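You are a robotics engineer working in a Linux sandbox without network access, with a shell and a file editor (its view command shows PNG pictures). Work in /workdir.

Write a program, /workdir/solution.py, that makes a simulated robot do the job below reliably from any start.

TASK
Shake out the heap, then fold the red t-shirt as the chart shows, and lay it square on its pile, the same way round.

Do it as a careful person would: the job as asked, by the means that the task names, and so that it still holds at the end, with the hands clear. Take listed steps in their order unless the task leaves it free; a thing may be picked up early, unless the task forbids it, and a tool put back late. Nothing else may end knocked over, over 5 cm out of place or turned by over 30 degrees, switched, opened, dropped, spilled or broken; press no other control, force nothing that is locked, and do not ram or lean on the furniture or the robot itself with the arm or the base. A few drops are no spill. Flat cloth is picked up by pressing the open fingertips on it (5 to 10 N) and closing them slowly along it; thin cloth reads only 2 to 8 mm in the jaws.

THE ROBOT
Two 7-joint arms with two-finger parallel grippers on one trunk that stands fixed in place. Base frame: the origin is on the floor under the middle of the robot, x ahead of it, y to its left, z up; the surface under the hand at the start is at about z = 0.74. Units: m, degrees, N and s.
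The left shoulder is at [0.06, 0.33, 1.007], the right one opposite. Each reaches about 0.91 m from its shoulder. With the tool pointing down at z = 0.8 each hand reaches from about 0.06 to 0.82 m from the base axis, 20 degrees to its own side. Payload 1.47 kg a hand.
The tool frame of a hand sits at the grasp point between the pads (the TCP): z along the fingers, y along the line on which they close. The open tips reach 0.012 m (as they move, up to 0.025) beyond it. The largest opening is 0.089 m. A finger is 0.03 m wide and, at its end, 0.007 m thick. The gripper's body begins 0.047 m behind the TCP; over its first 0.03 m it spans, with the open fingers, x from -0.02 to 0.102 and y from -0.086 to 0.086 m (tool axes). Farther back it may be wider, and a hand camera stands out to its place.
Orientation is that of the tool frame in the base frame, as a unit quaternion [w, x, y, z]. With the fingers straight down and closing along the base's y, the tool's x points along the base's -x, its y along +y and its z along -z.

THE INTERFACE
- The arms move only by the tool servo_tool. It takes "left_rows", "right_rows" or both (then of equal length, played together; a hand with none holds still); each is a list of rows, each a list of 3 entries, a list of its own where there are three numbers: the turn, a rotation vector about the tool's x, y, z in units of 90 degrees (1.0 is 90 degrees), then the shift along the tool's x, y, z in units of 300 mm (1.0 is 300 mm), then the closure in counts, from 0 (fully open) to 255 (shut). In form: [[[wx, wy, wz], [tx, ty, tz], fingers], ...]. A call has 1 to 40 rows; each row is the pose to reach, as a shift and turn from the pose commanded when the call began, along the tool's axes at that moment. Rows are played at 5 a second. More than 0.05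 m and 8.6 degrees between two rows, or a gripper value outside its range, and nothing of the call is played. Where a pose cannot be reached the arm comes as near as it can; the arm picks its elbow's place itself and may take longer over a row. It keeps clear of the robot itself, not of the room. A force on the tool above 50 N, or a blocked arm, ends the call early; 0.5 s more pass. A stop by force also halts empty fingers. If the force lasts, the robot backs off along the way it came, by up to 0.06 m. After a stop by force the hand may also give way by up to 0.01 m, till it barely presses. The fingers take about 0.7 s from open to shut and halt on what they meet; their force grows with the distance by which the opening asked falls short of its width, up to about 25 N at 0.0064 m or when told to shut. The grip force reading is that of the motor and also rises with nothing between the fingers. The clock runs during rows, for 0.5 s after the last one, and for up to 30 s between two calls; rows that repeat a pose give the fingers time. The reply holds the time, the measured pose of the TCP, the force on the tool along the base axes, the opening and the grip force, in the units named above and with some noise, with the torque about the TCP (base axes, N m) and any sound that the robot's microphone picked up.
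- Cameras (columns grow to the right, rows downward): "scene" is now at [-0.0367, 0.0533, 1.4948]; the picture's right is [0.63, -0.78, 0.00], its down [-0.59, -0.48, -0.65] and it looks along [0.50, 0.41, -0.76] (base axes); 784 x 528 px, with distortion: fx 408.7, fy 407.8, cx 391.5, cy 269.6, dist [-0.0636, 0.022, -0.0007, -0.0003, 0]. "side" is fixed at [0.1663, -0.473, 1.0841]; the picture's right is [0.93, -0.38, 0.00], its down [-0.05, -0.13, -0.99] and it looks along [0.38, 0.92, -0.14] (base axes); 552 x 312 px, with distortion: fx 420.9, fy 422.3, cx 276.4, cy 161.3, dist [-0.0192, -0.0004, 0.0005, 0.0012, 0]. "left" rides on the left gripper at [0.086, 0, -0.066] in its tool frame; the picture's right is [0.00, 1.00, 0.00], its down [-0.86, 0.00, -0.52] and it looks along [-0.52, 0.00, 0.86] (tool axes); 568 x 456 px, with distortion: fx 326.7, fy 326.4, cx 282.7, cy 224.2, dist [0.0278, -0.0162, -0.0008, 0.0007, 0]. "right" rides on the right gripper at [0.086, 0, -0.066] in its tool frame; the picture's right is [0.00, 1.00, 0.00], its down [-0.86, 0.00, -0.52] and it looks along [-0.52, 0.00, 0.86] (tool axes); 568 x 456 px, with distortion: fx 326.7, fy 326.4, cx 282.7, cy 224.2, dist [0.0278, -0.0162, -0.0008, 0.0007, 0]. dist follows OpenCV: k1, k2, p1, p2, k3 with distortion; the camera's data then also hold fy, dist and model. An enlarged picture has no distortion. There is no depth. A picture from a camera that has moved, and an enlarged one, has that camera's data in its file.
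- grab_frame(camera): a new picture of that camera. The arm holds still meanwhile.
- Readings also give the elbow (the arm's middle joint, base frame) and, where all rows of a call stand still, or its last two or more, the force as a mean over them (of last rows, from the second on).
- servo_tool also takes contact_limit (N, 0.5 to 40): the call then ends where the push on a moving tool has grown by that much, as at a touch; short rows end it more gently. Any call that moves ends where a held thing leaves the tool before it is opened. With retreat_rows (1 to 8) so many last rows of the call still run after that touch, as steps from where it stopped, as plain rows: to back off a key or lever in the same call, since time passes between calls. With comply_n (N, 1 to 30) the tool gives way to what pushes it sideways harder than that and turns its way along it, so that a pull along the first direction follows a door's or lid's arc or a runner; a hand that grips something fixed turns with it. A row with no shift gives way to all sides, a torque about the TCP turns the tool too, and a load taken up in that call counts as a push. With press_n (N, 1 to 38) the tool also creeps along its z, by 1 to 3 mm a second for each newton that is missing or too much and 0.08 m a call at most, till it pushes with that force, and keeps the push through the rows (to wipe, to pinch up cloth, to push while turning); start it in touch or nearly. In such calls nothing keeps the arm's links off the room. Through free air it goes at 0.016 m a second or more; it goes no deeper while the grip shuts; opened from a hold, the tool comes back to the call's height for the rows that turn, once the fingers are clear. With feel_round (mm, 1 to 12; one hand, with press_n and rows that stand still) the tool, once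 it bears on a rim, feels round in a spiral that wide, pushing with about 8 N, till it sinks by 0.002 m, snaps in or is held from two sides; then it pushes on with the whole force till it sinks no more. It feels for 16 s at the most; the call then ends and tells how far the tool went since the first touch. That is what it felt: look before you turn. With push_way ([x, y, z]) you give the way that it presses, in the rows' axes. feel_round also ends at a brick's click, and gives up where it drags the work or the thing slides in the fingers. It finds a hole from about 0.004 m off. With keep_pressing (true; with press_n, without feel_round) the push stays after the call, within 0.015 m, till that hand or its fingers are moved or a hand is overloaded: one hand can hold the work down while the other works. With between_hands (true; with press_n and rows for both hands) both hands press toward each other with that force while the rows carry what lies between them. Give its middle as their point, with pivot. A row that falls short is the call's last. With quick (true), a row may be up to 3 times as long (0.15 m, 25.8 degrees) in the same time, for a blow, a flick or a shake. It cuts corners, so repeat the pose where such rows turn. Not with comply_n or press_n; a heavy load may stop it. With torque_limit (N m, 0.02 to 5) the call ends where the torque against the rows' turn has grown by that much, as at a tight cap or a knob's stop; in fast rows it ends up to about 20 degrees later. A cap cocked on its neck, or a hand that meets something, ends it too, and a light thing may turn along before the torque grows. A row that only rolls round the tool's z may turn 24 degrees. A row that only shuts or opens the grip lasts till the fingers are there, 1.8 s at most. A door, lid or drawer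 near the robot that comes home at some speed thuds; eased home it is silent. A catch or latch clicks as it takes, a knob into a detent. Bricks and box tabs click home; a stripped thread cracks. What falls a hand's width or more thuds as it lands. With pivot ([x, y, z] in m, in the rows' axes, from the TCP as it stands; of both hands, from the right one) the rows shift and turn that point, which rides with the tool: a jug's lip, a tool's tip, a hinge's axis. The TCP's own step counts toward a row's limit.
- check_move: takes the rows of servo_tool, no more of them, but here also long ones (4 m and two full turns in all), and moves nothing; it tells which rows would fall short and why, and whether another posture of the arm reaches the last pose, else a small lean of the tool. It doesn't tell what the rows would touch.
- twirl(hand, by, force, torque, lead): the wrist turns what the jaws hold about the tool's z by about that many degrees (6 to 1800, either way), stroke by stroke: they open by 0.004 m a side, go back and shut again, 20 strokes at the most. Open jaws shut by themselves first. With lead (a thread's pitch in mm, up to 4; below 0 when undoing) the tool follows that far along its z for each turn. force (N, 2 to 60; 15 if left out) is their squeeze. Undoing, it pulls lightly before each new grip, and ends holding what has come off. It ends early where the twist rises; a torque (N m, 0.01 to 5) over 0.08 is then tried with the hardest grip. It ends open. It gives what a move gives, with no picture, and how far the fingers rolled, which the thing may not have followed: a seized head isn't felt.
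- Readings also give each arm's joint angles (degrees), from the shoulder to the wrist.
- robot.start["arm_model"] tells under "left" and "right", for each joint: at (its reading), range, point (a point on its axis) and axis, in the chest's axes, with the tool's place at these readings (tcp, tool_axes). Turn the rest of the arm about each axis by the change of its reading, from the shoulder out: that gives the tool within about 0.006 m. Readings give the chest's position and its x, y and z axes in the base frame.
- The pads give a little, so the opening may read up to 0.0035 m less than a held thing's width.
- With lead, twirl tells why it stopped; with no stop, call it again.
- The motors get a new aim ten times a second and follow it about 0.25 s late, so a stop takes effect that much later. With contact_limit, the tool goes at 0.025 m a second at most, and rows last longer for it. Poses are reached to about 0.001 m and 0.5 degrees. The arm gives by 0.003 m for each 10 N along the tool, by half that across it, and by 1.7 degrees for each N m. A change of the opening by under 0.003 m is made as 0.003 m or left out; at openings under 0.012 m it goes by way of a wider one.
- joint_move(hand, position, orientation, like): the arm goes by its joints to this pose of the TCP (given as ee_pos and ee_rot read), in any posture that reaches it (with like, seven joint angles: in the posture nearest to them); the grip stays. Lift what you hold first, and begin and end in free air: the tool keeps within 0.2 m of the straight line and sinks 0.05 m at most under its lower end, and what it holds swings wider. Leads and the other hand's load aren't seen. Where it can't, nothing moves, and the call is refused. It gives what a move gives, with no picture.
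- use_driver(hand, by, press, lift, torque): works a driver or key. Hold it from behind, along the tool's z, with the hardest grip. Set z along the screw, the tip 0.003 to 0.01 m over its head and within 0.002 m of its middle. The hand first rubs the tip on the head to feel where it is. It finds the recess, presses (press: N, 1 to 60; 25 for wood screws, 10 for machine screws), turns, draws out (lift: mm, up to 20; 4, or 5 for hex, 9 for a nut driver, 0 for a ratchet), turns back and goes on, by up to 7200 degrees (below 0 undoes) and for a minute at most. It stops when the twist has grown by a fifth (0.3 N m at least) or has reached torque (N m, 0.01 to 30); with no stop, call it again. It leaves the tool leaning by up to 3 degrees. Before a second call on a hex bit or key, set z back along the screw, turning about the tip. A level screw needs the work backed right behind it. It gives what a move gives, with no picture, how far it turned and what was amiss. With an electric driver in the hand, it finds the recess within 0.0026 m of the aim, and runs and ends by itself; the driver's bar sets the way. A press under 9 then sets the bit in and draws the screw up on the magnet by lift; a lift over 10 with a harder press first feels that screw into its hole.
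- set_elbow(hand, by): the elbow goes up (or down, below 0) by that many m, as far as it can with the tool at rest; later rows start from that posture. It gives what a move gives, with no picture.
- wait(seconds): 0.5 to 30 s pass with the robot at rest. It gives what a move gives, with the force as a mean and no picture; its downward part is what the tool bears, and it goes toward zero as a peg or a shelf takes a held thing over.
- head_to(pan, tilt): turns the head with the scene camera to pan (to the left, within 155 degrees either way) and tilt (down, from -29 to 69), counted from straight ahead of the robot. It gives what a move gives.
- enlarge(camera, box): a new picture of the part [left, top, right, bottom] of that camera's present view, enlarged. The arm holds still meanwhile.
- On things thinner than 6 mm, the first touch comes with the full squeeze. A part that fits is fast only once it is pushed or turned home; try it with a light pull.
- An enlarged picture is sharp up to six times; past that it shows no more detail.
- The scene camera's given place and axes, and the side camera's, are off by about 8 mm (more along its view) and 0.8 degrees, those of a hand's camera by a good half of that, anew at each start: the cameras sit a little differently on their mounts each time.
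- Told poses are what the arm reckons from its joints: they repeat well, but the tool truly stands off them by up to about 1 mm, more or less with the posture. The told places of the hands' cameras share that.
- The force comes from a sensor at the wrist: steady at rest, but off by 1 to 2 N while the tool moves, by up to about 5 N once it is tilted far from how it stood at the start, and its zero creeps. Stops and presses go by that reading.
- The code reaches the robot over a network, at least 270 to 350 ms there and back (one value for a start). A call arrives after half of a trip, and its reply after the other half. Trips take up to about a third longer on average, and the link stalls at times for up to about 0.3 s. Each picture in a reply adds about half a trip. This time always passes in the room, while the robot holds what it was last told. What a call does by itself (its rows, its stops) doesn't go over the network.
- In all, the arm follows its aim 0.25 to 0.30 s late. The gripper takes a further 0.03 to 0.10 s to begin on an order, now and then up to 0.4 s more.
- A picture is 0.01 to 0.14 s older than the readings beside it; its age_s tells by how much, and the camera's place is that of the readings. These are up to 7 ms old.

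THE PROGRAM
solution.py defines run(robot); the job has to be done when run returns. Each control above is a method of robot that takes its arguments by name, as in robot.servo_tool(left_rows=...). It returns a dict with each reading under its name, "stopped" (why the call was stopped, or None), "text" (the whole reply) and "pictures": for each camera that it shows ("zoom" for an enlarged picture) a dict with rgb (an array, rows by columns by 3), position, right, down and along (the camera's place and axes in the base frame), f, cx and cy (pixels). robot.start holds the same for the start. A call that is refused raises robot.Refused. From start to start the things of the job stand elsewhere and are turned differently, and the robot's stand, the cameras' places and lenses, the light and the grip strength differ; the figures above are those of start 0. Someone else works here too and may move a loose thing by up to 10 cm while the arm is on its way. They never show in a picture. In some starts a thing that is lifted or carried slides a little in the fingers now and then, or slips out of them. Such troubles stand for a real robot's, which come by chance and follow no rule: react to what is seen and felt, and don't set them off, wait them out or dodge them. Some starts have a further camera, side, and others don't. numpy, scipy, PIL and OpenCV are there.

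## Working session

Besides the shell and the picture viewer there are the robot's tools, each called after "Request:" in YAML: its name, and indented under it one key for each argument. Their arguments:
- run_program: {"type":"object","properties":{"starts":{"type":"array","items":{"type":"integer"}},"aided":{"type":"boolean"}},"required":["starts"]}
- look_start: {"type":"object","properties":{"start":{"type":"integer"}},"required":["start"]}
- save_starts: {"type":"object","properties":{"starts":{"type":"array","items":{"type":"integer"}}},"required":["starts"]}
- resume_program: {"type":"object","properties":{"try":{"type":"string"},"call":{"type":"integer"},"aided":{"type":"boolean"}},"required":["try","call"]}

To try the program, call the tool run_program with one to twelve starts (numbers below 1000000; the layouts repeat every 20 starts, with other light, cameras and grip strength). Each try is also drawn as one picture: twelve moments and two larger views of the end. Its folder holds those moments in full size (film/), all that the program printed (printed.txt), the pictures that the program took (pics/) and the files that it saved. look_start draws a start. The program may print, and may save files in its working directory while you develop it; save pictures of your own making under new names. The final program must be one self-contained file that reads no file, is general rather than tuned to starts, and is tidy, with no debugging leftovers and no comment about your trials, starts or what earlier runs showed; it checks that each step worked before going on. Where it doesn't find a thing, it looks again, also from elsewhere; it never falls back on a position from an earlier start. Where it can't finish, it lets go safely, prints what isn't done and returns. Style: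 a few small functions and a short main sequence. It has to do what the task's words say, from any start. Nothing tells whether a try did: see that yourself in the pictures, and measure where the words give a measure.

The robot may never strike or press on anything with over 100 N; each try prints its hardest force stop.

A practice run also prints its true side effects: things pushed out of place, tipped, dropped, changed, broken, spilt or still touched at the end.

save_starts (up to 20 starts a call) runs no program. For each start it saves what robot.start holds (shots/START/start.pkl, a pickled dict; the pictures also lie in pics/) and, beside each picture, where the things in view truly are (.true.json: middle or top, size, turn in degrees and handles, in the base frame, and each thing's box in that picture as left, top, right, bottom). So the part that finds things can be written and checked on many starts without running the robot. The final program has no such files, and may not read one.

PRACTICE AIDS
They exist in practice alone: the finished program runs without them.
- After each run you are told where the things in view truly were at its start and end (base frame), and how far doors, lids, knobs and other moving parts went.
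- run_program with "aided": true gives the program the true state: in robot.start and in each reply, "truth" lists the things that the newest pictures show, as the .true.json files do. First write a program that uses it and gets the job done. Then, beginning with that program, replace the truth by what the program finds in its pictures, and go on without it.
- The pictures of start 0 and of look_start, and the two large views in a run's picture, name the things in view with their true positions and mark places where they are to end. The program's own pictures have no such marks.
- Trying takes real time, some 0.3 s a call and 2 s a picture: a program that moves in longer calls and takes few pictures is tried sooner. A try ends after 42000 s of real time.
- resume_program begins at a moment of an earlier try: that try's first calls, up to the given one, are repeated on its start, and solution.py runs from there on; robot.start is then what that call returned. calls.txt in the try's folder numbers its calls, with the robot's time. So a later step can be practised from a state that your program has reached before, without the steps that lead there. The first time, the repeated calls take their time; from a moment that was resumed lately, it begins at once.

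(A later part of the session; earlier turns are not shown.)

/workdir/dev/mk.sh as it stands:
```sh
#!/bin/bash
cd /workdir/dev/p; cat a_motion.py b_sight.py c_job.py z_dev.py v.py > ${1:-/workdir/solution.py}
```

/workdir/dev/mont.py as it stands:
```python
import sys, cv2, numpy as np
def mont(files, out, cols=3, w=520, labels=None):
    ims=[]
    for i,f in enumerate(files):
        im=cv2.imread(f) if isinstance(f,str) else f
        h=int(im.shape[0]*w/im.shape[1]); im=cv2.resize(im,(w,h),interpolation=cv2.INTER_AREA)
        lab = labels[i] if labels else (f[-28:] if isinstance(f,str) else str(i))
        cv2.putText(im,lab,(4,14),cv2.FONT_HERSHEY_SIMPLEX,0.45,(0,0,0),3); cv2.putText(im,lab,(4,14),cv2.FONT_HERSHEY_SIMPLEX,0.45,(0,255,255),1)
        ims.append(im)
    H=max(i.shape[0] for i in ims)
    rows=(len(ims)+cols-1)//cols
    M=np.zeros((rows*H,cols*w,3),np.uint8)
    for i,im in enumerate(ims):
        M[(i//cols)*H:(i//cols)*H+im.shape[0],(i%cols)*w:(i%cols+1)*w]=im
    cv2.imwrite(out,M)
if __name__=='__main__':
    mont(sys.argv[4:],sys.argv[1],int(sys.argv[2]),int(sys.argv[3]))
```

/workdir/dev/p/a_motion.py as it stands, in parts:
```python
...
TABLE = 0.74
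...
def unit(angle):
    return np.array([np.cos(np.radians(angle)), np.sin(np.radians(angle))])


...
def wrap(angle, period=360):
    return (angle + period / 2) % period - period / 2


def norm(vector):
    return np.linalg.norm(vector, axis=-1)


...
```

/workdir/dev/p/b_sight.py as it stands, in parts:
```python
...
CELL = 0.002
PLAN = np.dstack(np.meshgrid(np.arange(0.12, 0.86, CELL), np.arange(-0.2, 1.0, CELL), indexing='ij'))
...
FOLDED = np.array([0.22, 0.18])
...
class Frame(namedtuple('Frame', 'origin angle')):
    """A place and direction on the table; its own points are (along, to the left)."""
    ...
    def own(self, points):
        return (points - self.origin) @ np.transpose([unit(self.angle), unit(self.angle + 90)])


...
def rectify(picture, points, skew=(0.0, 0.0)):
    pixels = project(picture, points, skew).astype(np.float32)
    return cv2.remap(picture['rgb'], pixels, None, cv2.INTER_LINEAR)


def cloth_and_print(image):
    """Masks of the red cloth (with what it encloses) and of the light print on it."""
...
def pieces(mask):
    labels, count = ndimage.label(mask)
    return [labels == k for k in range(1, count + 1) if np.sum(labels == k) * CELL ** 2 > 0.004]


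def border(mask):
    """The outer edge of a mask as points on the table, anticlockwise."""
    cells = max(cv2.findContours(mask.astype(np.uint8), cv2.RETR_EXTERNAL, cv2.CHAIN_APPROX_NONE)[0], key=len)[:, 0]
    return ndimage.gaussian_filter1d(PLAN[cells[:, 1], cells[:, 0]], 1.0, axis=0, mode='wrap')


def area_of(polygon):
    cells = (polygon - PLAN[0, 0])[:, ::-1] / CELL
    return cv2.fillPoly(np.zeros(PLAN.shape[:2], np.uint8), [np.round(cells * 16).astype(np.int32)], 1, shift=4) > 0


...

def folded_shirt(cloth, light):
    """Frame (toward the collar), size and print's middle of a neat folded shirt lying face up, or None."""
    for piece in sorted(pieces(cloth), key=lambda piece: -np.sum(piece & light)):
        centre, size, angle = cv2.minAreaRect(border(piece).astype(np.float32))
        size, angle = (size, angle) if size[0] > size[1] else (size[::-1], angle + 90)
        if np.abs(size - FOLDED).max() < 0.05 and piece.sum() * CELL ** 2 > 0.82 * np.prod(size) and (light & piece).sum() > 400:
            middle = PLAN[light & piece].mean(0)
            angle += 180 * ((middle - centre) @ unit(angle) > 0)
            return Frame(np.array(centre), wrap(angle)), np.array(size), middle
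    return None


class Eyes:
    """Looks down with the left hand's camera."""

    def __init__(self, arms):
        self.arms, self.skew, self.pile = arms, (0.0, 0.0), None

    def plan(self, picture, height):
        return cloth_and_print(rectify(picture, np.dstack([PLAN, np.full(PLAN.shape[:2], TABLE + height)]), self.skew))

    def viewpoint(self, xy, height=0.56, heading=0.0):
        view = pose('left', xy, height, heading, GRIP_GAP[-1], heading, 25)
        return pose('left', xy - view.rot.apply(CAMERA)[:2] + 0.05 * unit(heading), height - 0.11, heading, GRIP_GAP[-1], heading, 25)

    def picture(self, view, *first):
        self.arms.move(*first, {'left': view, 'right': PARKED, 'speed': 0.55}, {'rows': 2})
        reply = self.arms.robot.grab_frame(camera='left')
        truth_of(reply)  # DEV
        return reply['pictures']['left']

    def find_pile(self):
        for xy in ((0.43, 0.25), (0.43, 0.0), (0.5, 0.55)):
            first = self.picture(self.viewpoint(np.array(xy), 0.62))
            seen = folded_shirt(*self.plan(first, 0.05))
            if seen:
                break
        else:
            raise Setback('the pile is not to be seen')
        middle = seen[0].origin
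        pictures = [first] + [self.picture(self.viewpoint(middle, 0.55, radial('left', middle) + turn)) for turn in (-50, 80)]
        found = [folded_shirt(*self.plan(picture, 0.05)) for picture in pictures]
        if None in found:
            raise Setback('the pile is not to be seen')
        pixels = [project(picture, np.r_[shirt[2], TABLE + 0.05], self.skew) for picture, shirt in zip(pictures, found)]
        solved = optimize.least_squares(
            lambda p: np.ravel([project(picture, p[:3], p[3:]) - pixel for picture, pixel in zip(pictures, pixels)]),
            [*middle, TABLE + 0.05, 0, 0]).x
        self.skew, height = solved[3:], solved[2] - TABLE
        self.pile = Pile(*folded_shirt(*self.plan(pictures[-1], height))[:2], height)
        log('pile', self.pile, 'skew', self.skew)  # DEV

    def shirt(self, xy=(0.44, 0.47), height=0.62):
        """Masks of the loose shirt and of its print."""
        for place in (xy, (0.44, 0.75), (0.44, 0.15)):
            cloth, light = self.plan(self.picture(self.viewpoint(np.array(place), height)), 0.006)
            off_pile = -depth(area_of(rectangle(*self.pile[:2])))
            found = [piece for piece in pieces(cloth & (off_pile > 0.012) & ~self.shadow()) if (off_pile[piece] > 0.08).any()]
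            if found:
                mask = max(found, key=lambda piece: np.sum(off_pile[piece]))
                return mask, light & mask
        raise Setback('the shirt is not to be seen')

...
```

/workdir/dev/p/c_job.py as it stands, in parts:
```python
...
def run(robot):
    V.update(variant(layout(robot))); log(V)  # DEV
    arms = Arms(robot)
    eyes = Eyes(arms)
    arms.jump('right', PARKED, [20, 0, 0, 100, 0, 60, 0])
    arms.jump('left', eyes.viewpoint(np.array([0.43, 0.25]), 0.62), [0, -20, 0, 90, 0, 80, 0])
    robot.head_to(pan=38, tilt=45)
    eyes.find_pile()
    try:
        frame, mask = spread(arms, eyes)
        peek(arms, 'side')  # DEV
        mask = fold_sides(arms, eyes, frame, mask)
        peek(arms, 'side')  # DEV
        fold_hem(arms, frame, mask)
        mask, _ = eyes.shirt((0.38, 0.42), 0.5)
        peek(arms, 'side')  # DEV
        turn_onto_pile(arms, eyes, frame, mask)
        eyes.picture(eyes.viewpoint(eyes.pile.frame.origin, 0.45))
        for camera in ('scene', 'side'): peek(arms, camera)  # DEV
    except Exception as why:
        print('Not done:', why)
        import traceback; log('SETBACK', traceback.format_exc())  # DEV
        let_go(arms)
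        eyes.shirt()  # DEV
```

```bash
cd /workdir; ls runs/008_start0 runs/008_start0/pics; cat runs/008_start0/log.txt | cut -c1-250; python3 dev/mont.py dev/m1.png 3 500 runs/008_start0/pics/*left.png runs/008_start3/pics/*left.png; cat /tmp/common.py | head -30
```

```text
runs/008_start0:
calls.txt
film
film.png
log.txt
pics
printed.txt
solution.py

runs/008_start0/pics:
000_left.json
000_left.png
000_right.json
000_right.png
000_scene.json
000_scene.png
000_side.json
000_side.png
006_left.json
006_left.png
009_left.json
009_left.png
011_left.json
011_left.png
{'asym': 1, 'press': 1, 'shake': 0.04, 'hem_in': 0.022, 'swing': 0, 'gap': 0.032, 'inset': 0.018, 'par': 0, 'lean': 30, 'strip_in': 0.022, 'hands': 2, 'rise': 0.1, 'end': 1, 'dig': 15, 'short': 0.015, 'arc': 0.5}
  t10.1 r20 n3  |l [0.441 0.251 1.254] e1 F[-0.4, 0.8, 0.4] o0.0889 q[9, -29, 4, 103, -3, 82, 13] |r [ 0.4   -0.221  1.07 ] e1 F[-0.1, 0.5, 0.1] o0.0889 q[18, -23, 0, 121, 0, 83, -2]
      truth [[0.364, 0.43, 0.741], [0.436, 0.439, 0.741], [0.492, 0.336, 0.741], [0.388, 0.511, 0.741]] neck [0.527, 0.412, 0.745] open 0.2 top 0.851 {}
  t12.5 r26 n5 {'quick': True} |l [ 0.456 -0.015  1.254] e1 F[-0.7, 0.2, 0.4] o0.0889 q[16, 4, 36, 70, -22, 90, 49] |r [ 0.4   -0.221  1.07 ] e1 F[0.1, 0.4, 0.0] o0.0889 q[18, -23, 0, 121, 0, 83, -2]
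      truth [[0.364, 0.43, 0.741], [0.436, 0.439, 0.741], [0.492, 0.336, 0.741], [0.388, 0.511, 0.741]] neck [0.527, 0.412, 0.745] open 0.2 top 0.851 {}
  t15.6 r33 n8 {'quick': True} |l [0.521 0.556 1.254] e1 F[-0.4, 0.7, 0.4] o0.0889 q[-7, -4, -24, 79, 11, 83, -30] |r [ 0.4  -0.22  1.07] e0 F[0.1, 0.0, 0.1] o0.0889 q[18, -23, 0, 121, 0, 83, -2]
      truth [[0.364, 0.43, 0.741], [0.436, 0.439, 0.741], [0.492, 0.336, 0.741], [0.388, 0.511, 0.741]] neck [0.527, 0.412, 0.745] open 0.2 top 0.851 {}
import sys,os; sys.path.insert(0,'/workdir/dev')
import mock; from mock import Mock, rz; from mont import mont
os.makedirs('/tmp/m',exist_ok=True); os.chdir('/tmp/m')
exec(open('/workdir/dev/p/a_motion.py').read()+open('/workdir/dev/p/z_dev.py').read())
def setup(bend,o,ang,X=None,i=0,**kw):
    m=Mock(i,0,state=np.zeros((1959,3)),bend=bend,**kw); c=m.c
    if X is None: X=c.P*[-1,1,-c.h*0.55]+[0,0,0.003]
    c.set(X@rz(ang-90).T+[*o,0.74]); a=Arms(m)
    a.jump('right',pose('right',np.array([0.45,0.1]),0.3,50,0.089),[40,0,0,100,0,60,0]); a.jump('left',pose('left',np.array([0.4,0.5]),0.3,20,0.089),[-25,-20,0,90,0,80,0]); return m,a
def snap(m,xy=(0.45,0.45),span=0.62):
    k=dict(m.cur)
    for h in HANDS: m.cur[h]=[k[h][0]+np.r_[0,3,0,[0]*9]]*2
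    im=m.above(xy,span,260); m.cur=k; cv2.putText(im,'%.0f'%(1000*(m.c.X[:,2].max()-0.74)),(2,255),0,0.5,(0,0,0),1); return im
def head(hand,xy,close):
    r=radial(hand,xy); return r if abs(lean_needed(hand,np.r_[xy,TABLE]))>4 else r+wrap(close+90-r,180)
def pinch(a,spots,gap=0.03,h=0.002):
    hd={k:head(k,xy,cl) for k,(xy,cl) in spots.items()}; P={k:pose(k,spots[k][0],h,hd[k],gap) for k in spots}; L=lambda z,g=None,**kw:{**{k:shifted(p,[0,0,z],g) for k,p in P.items()},**kw}
    a.move(L(0.08,speed=0.5),L(0.015),L(0,rows=2),L(0.001,0,rows=3),{'rows':1}); return hd
def release(a,hands,gap=0.03):
    P={k:a.at[k] for k in hands}; L=lambda b,z,**kw:{**{k:shifted(p,p.rot.apply([0,0,-b])+[0,0,z],gap) for k,p in P.items()},**kw}
    a.move(L(0,0.003,rows=2),L(0.04,0.01),L(0.04,0.1))
```

View /workdir/dev/m1.png

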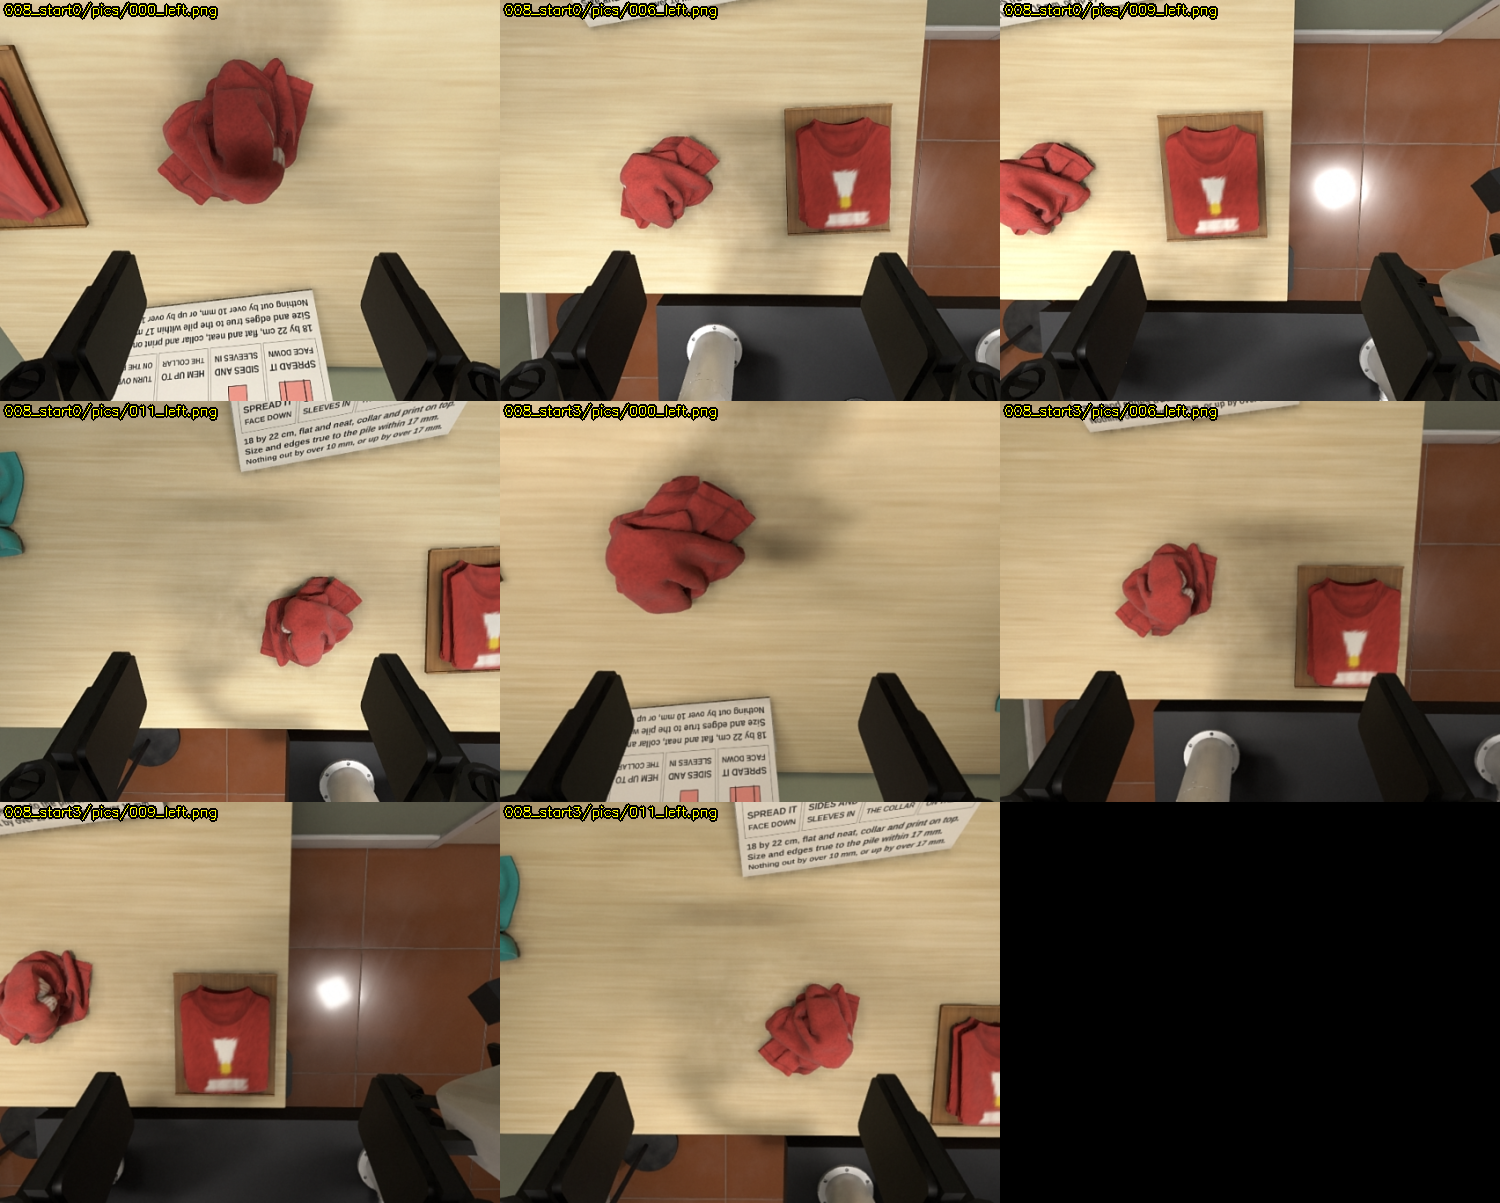

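```bash
cd /workdir; cat > dev/ld.py <<'E'
"""Loads the dev program's functions and real pictures."""
import sys, json, glob, os; sys.path.insert(0,'/workdir/dev')
from mont import mont
_d=os.getcwd(); os.chdir('/tmp')
exec(''.join(open(f'/workdir/dev/p/{f}.py').read() for f in ('a_motion','b_sight','c_job','z_dev','v'))); os.chdir(_d)
def load(f):
    p=json.load(open(f[:-4]+'.json')); p={k:(np.array(v) if isinstance(v,list) else v) for k,v in p.items()}; p['rgb']=cv2.imread(f)[:,:,::-1].copy(); return p
def top(p,h=0.006,skew=(0,0)): return rectify(p,np.dstack([PLAN,np.full(PLAN.shape[:2],TABLE+h)]),skew)
def show(im): return np.ascontiguousarray(im[::-1,::-1,::-1])
E
cat > /tmp/a.py <<'E'
import sys; sys.path.insert(0,'/workdir/dev')
from ld import *
ims=[]
for f in sorted(glob.glob('/workdir/runs/008_start*/pics/006_left.png')):
    p=load(f); im=top(p,0.05); c,l=cloth_and_print(im)
    for piece in pieces(c):
        centre,size,angle=cv2.minAreaRect(border(piece).astype(np.float32)); print(f[14:27],np.round(centre,3),np.round(size,3),round(piece.sum()*CELL**2/np.prod(size),2),(l&piece).sum())
    o=im.copy(); o[c^ndimage.binary_erosion(c)]=(0,255,0); o[l]=(0,0,255); ims.append(show(o[20:280,20:260]))
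mont(ims,'/workdir/dev/m1.png',6,260)
E
python3 /tmp/a.py
```

```text
008_start0/pi [0.472 0.065] [0.214 0.182] 0.8 0
008_start0/pi [0.457 0.419] [0.149 0.216] 0.73 1
008_start1/pi [0.399 0.065] [0.221 0.181] 0.79 1
008_start1/pi [0.453 0.424] [0.15  0.216] 0.73 72
008_start11/p [0.382 0.064] [0.183 0.218] 0.8 4
008_start11/p [0.446 0.421] [0.15  0.218] 0.73 5
008_start14/p [0.42  0.044] [0.22  0.185] 0.8 1
008_start14/p [0.448 0.425] [0.153 0.221] 0.74 4
008_start2/pi [0.46 0.08] [0.219 0.184] 0.8 0
008_start2/pi [0.453 0.428] [0.152 0.221] 0.73 236
008_start3/pi [0.354 0.039] [0.222 0.183] 0.78 0
008_start3/pi [0.437 0.407] [0.148 0.222] 0.74 89
008_start4/pi [0.436 0.406] [0.145 0.22 ] 0.74 236
008_start4/pi [0.464 0.061] [0.181 0.214] 0.79 1
008_start5/pi [0.458 0.045] [0.184 0.216] 0.8 1
008_start5/pi [0.454 0.421] [0.151 0.218] 0.74 79
008_start6/pi [0.409 0.086] [0.18  0.214] 0.8 2
008_start6/pi [0.439 0.407] [0.147 0.22 ] 0.74 313
008_start7/pi [0.46  0.078] [0.22  0.181] 0.8 0
008_start7/pi [0.454 0.424] [0.151 0.217] 0.73 75
008_start8/pi [0.438 0.4  ] [0.146 0.219] 0.74 266
008_start8/pi [0.485 0.081] [0.181 0.213] 0.8 0
008_start9/pi [0.395 0.079] [0.22 0.18] 0.78 2
008_start9/pi [0.448 0.425] [0.151 0.216] 0.73 17
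```

View /workdir/dev/m1.png

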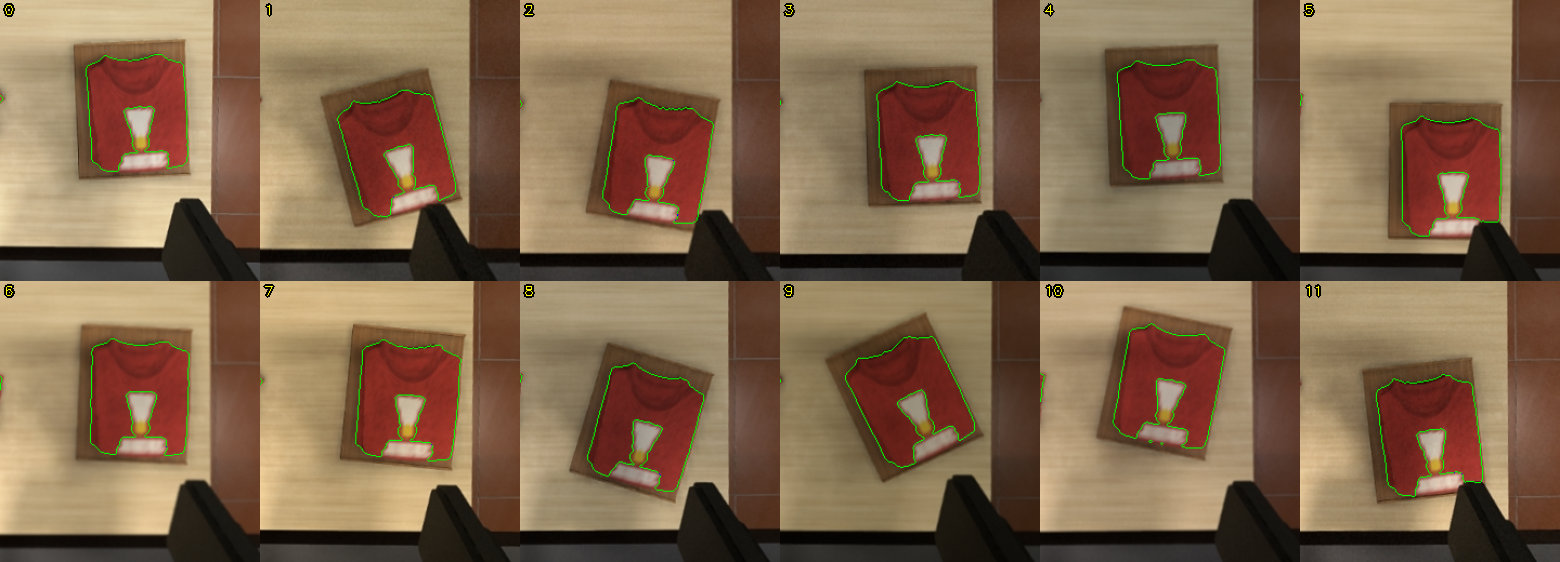

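```bash
cd /workdir; python3 - <<'E'
s=open('dev/p/b_sight.py').read()
a=s.index("def folded_shirt"); b=s.index("class Eyes")
s=s[:a]+'''def find_ball(image, area):
    """The middle of the print's yellow ball within that area, or None."""
    g, b = np.moveaxis(cv2.GaussianBlur(image.astype(np.float32), (0, 0), 1.0), -1, 0)[1:]
    yellow = (g - b) * ndimage.binary_erosion(area, iterations=7)
    peak = np.unravel_index(np.argmax(yellow), yellow.shape)
    ball = (yellow > 0.6 * yellow[peak]) & (norm(PLAN - PLAN[peak]) < 0.025)
    return PLAN[ball].mean(0) if g[peak] > 1.6 * b[peak] + 10 and 20 < ball.sum() < 200 else None


def folded_shirt(image):
    """Frame (toward the collar), size and print's ball of a neat folded shirt lying face up, or None."""
    for piece in pieces(cloth_and_print(image)[0]):
        hull = cv2.convexHull(border(piece).astype(np.float32))[:, 0]
        centre, size, angle = cv2.minAreaRect(hull)
        size, angle = (size, angle) if size[0] > size[1] else (size[::-1], angle + 90)
        ball = find_ball(image, area_of(hull))
        if ball is not None and np.abs(size - FOLDED).max() < 0.04 and cv2.contourArea(hull) > 0.87 * np.prod(size):
            angle += 180 * ((ball - centre) @ unit(angle) > 0)
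            return Frame(np.array(centre), wrap(angle)), np.array(size), ball
    return None


'''+s[b:]
s=s.replace("""        return cloth_and_print(rectify(picture, np.dstack([PLAN, np.full(PLAN.shape[:2], TABLE + height)]), self.skew))""","""        return rectify(picture, np.dstack([PLAN, np.full(PLAN.shape[:2], TABLE + height)]), self.skew)""")
s=s.replace("folded_shirt(*self.plan(","folded_shirt(self.plan(")
s=s.replace("cloth, light = self.plan(self.picture(self.viewpoint(np.array(place), height)), 0.006)","cloth, light = cloth_and_print(self.plan(self.picture(self.viewpoint(np.array(place), height)), 0.006))")
s=s.replace("for xy in ((0.43, 0.25), (0.43, 0.0), (0.5, 0.55)):","for xy in ((0.4, 0.2), (0.4, 0.0), (0.5, 0.55)):")
open('dev/p/b_sight.py','w').write(s)
s=open('dev/p/c_job.py').read()
s=s.replace("np.array([0.43, 0.25]), 0.62","np.array([0.4, 0.2]), 0.62")
open('dev/p/c_job.py','w').write(s)
E
cat > /tmp/a.py <<'E'
import sys; sys.path.insert(0,'/workdir/dev')
from ld import *
for d in sorted(glob.glob('/workdir/runs/008_start*')):
    k=int(d.split('start')[1]); T=[t for t in json.load(open(f'/workdir/shots/{k}/pics/000_scene.true.json'))['things'] if t['name'].startswith('folded')]; t=max(T,key=lambda t:t['centre'][2]); F=Frame(np.array(t['centre'][:2]),t['yaw']+90)
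    for n in ('006','009'):
        r=folded_shirt(top(load(f'{d}/pics/{n}_left.png'),0.05))
        print(k,n,r and (F.own(r[0].origin),round(r[0].angle-F.angle,1),r[1],F.own(r[2])),end='  ')
    print()
E
python3 /tmp/a.py
```

```text
0 006 (array([0.007, 0.004]), np.float64(-0.6), array([0.214, 0.182]), array([-0.05 ,  0.002]))  0 009 (array([ 0.008, -0.004]), np.float64(-0.6), array([0.214, 0.177]), array([-0.049, -0.003]))  
1 006 (array([0.009, 0.008]), np.float64(-0.2), array([0.221, 0.181]), array([-0.049,  0.006]))  1 009 (array([0.008, 0.001]), np.float64(-0.9), array([0.216, 0.179]), array([-0.05 ,  0.002]))  
11 006 (array([-0.   ,  0.006]), np.float64(-0.3), array([0.218, 0.183]), array([-0.058,  0.003]))  11 009 (array([-0.,  0.]), np.float64(-1.2), array([0.221, 0.179]), array([-0.059,  0.   ]))  
14 006 (array([0.002, 0.005]), np.float64(0.0), array([0.22 , 0.185]), array([-0.057,  0.001]))  14 009 (array([0.001, 0.001]), np.float64(-0.6), array([0.221, 0.181]), array([-0.058,  0.001]))  
2 006 (array([0.003, 0.006]), np.float64(-0.6), array([0.219, 0.184]), array([-0.055,  0.003]))  2 009 (array([0.005, 0.003]), np.float64(-1.2), array([0.218, 0.181]), array([-0.053,  0.004]))  
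3 006 (array([0.002, 0.009]), np.float64(-0.2), array([0.222, 0.183]), array([-0.058,  0.007]))  3 009 (array([0.004, 0.002]), np.float64(0.1), array([0.222, 0.178]), array([-0.056,  0.004]))  
4 006 (array([-0.002,  0.009]), np.float64(-0.3), array([0.214, 0.181]), array([-0.059,  0.006]))  4 009 (array([-0.001,  0.001]), np.float64(-1.0), array([0.215, 0.179]), array([-0.058,  0.002]))  
5 006 (array([0.002, 0.006]), np.float64(-0.8), array([0.216, 0.184]), array([-0.054,  0.004]))  5 009 (array([ 0.007, -0.001]), np.float64(-0.0), array([0.217, 0.178]), array([-0.052,  0.001]))  
6 006 (array([0.004, 0.011]), np.float64(0.6), array([0.214, 0.18 ]), array([-0.053,  0.007]))  6 009 (array([0.006, 0.002]), np.float64(0.1), array([0.217, 0.177]), array([-0.052,  0.002]))  
7 006 (array([0.007, 0.005]), np.float64(-0.4), array([0.22 , 0.181]), array([-0.052,  0.004]))  7 009 (array([ 0.005, -0.001]), np.float64(-1.3), array([0.214, 0.179]), array([-0.051,  0.   ]))  
8 006 (array([0.002, 0.004]), np.float64(0.3), array([0.213, 0.181]), array([-0.053,  0.001]))  8 009 (array([ 0.003, -0.005]), np.float64(0.4), array([0.215, 0.178]), array([-0.055, -0.004]))  
9 006 (array([0.006, 0.011]), np.float64(0.5), array([0.22, 0.18]), array([-0.052,  0.008]))  9 009 (array([0.003, 0.003]), np.float64(-0.4), array([0.216, 0.177]), array([-0.054,  0.003]))  
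```

```bash
cd /workdir; dev/mk.sh; timeout 100 python3 dev/mock.py 6,1,0 2>&1 | tail -3; grep -E "^pile|SETB" /tmp/m/6_1_0/log.txt
```

```text
pile Pile(frame=Frame(origin=array([0.407, 0.078]), angle=np.float64(-16.69342041015625)), size=array([0.237, 0.194]), height=np.float64(0.0530314571305841)) skew [0.001 0.004]
```

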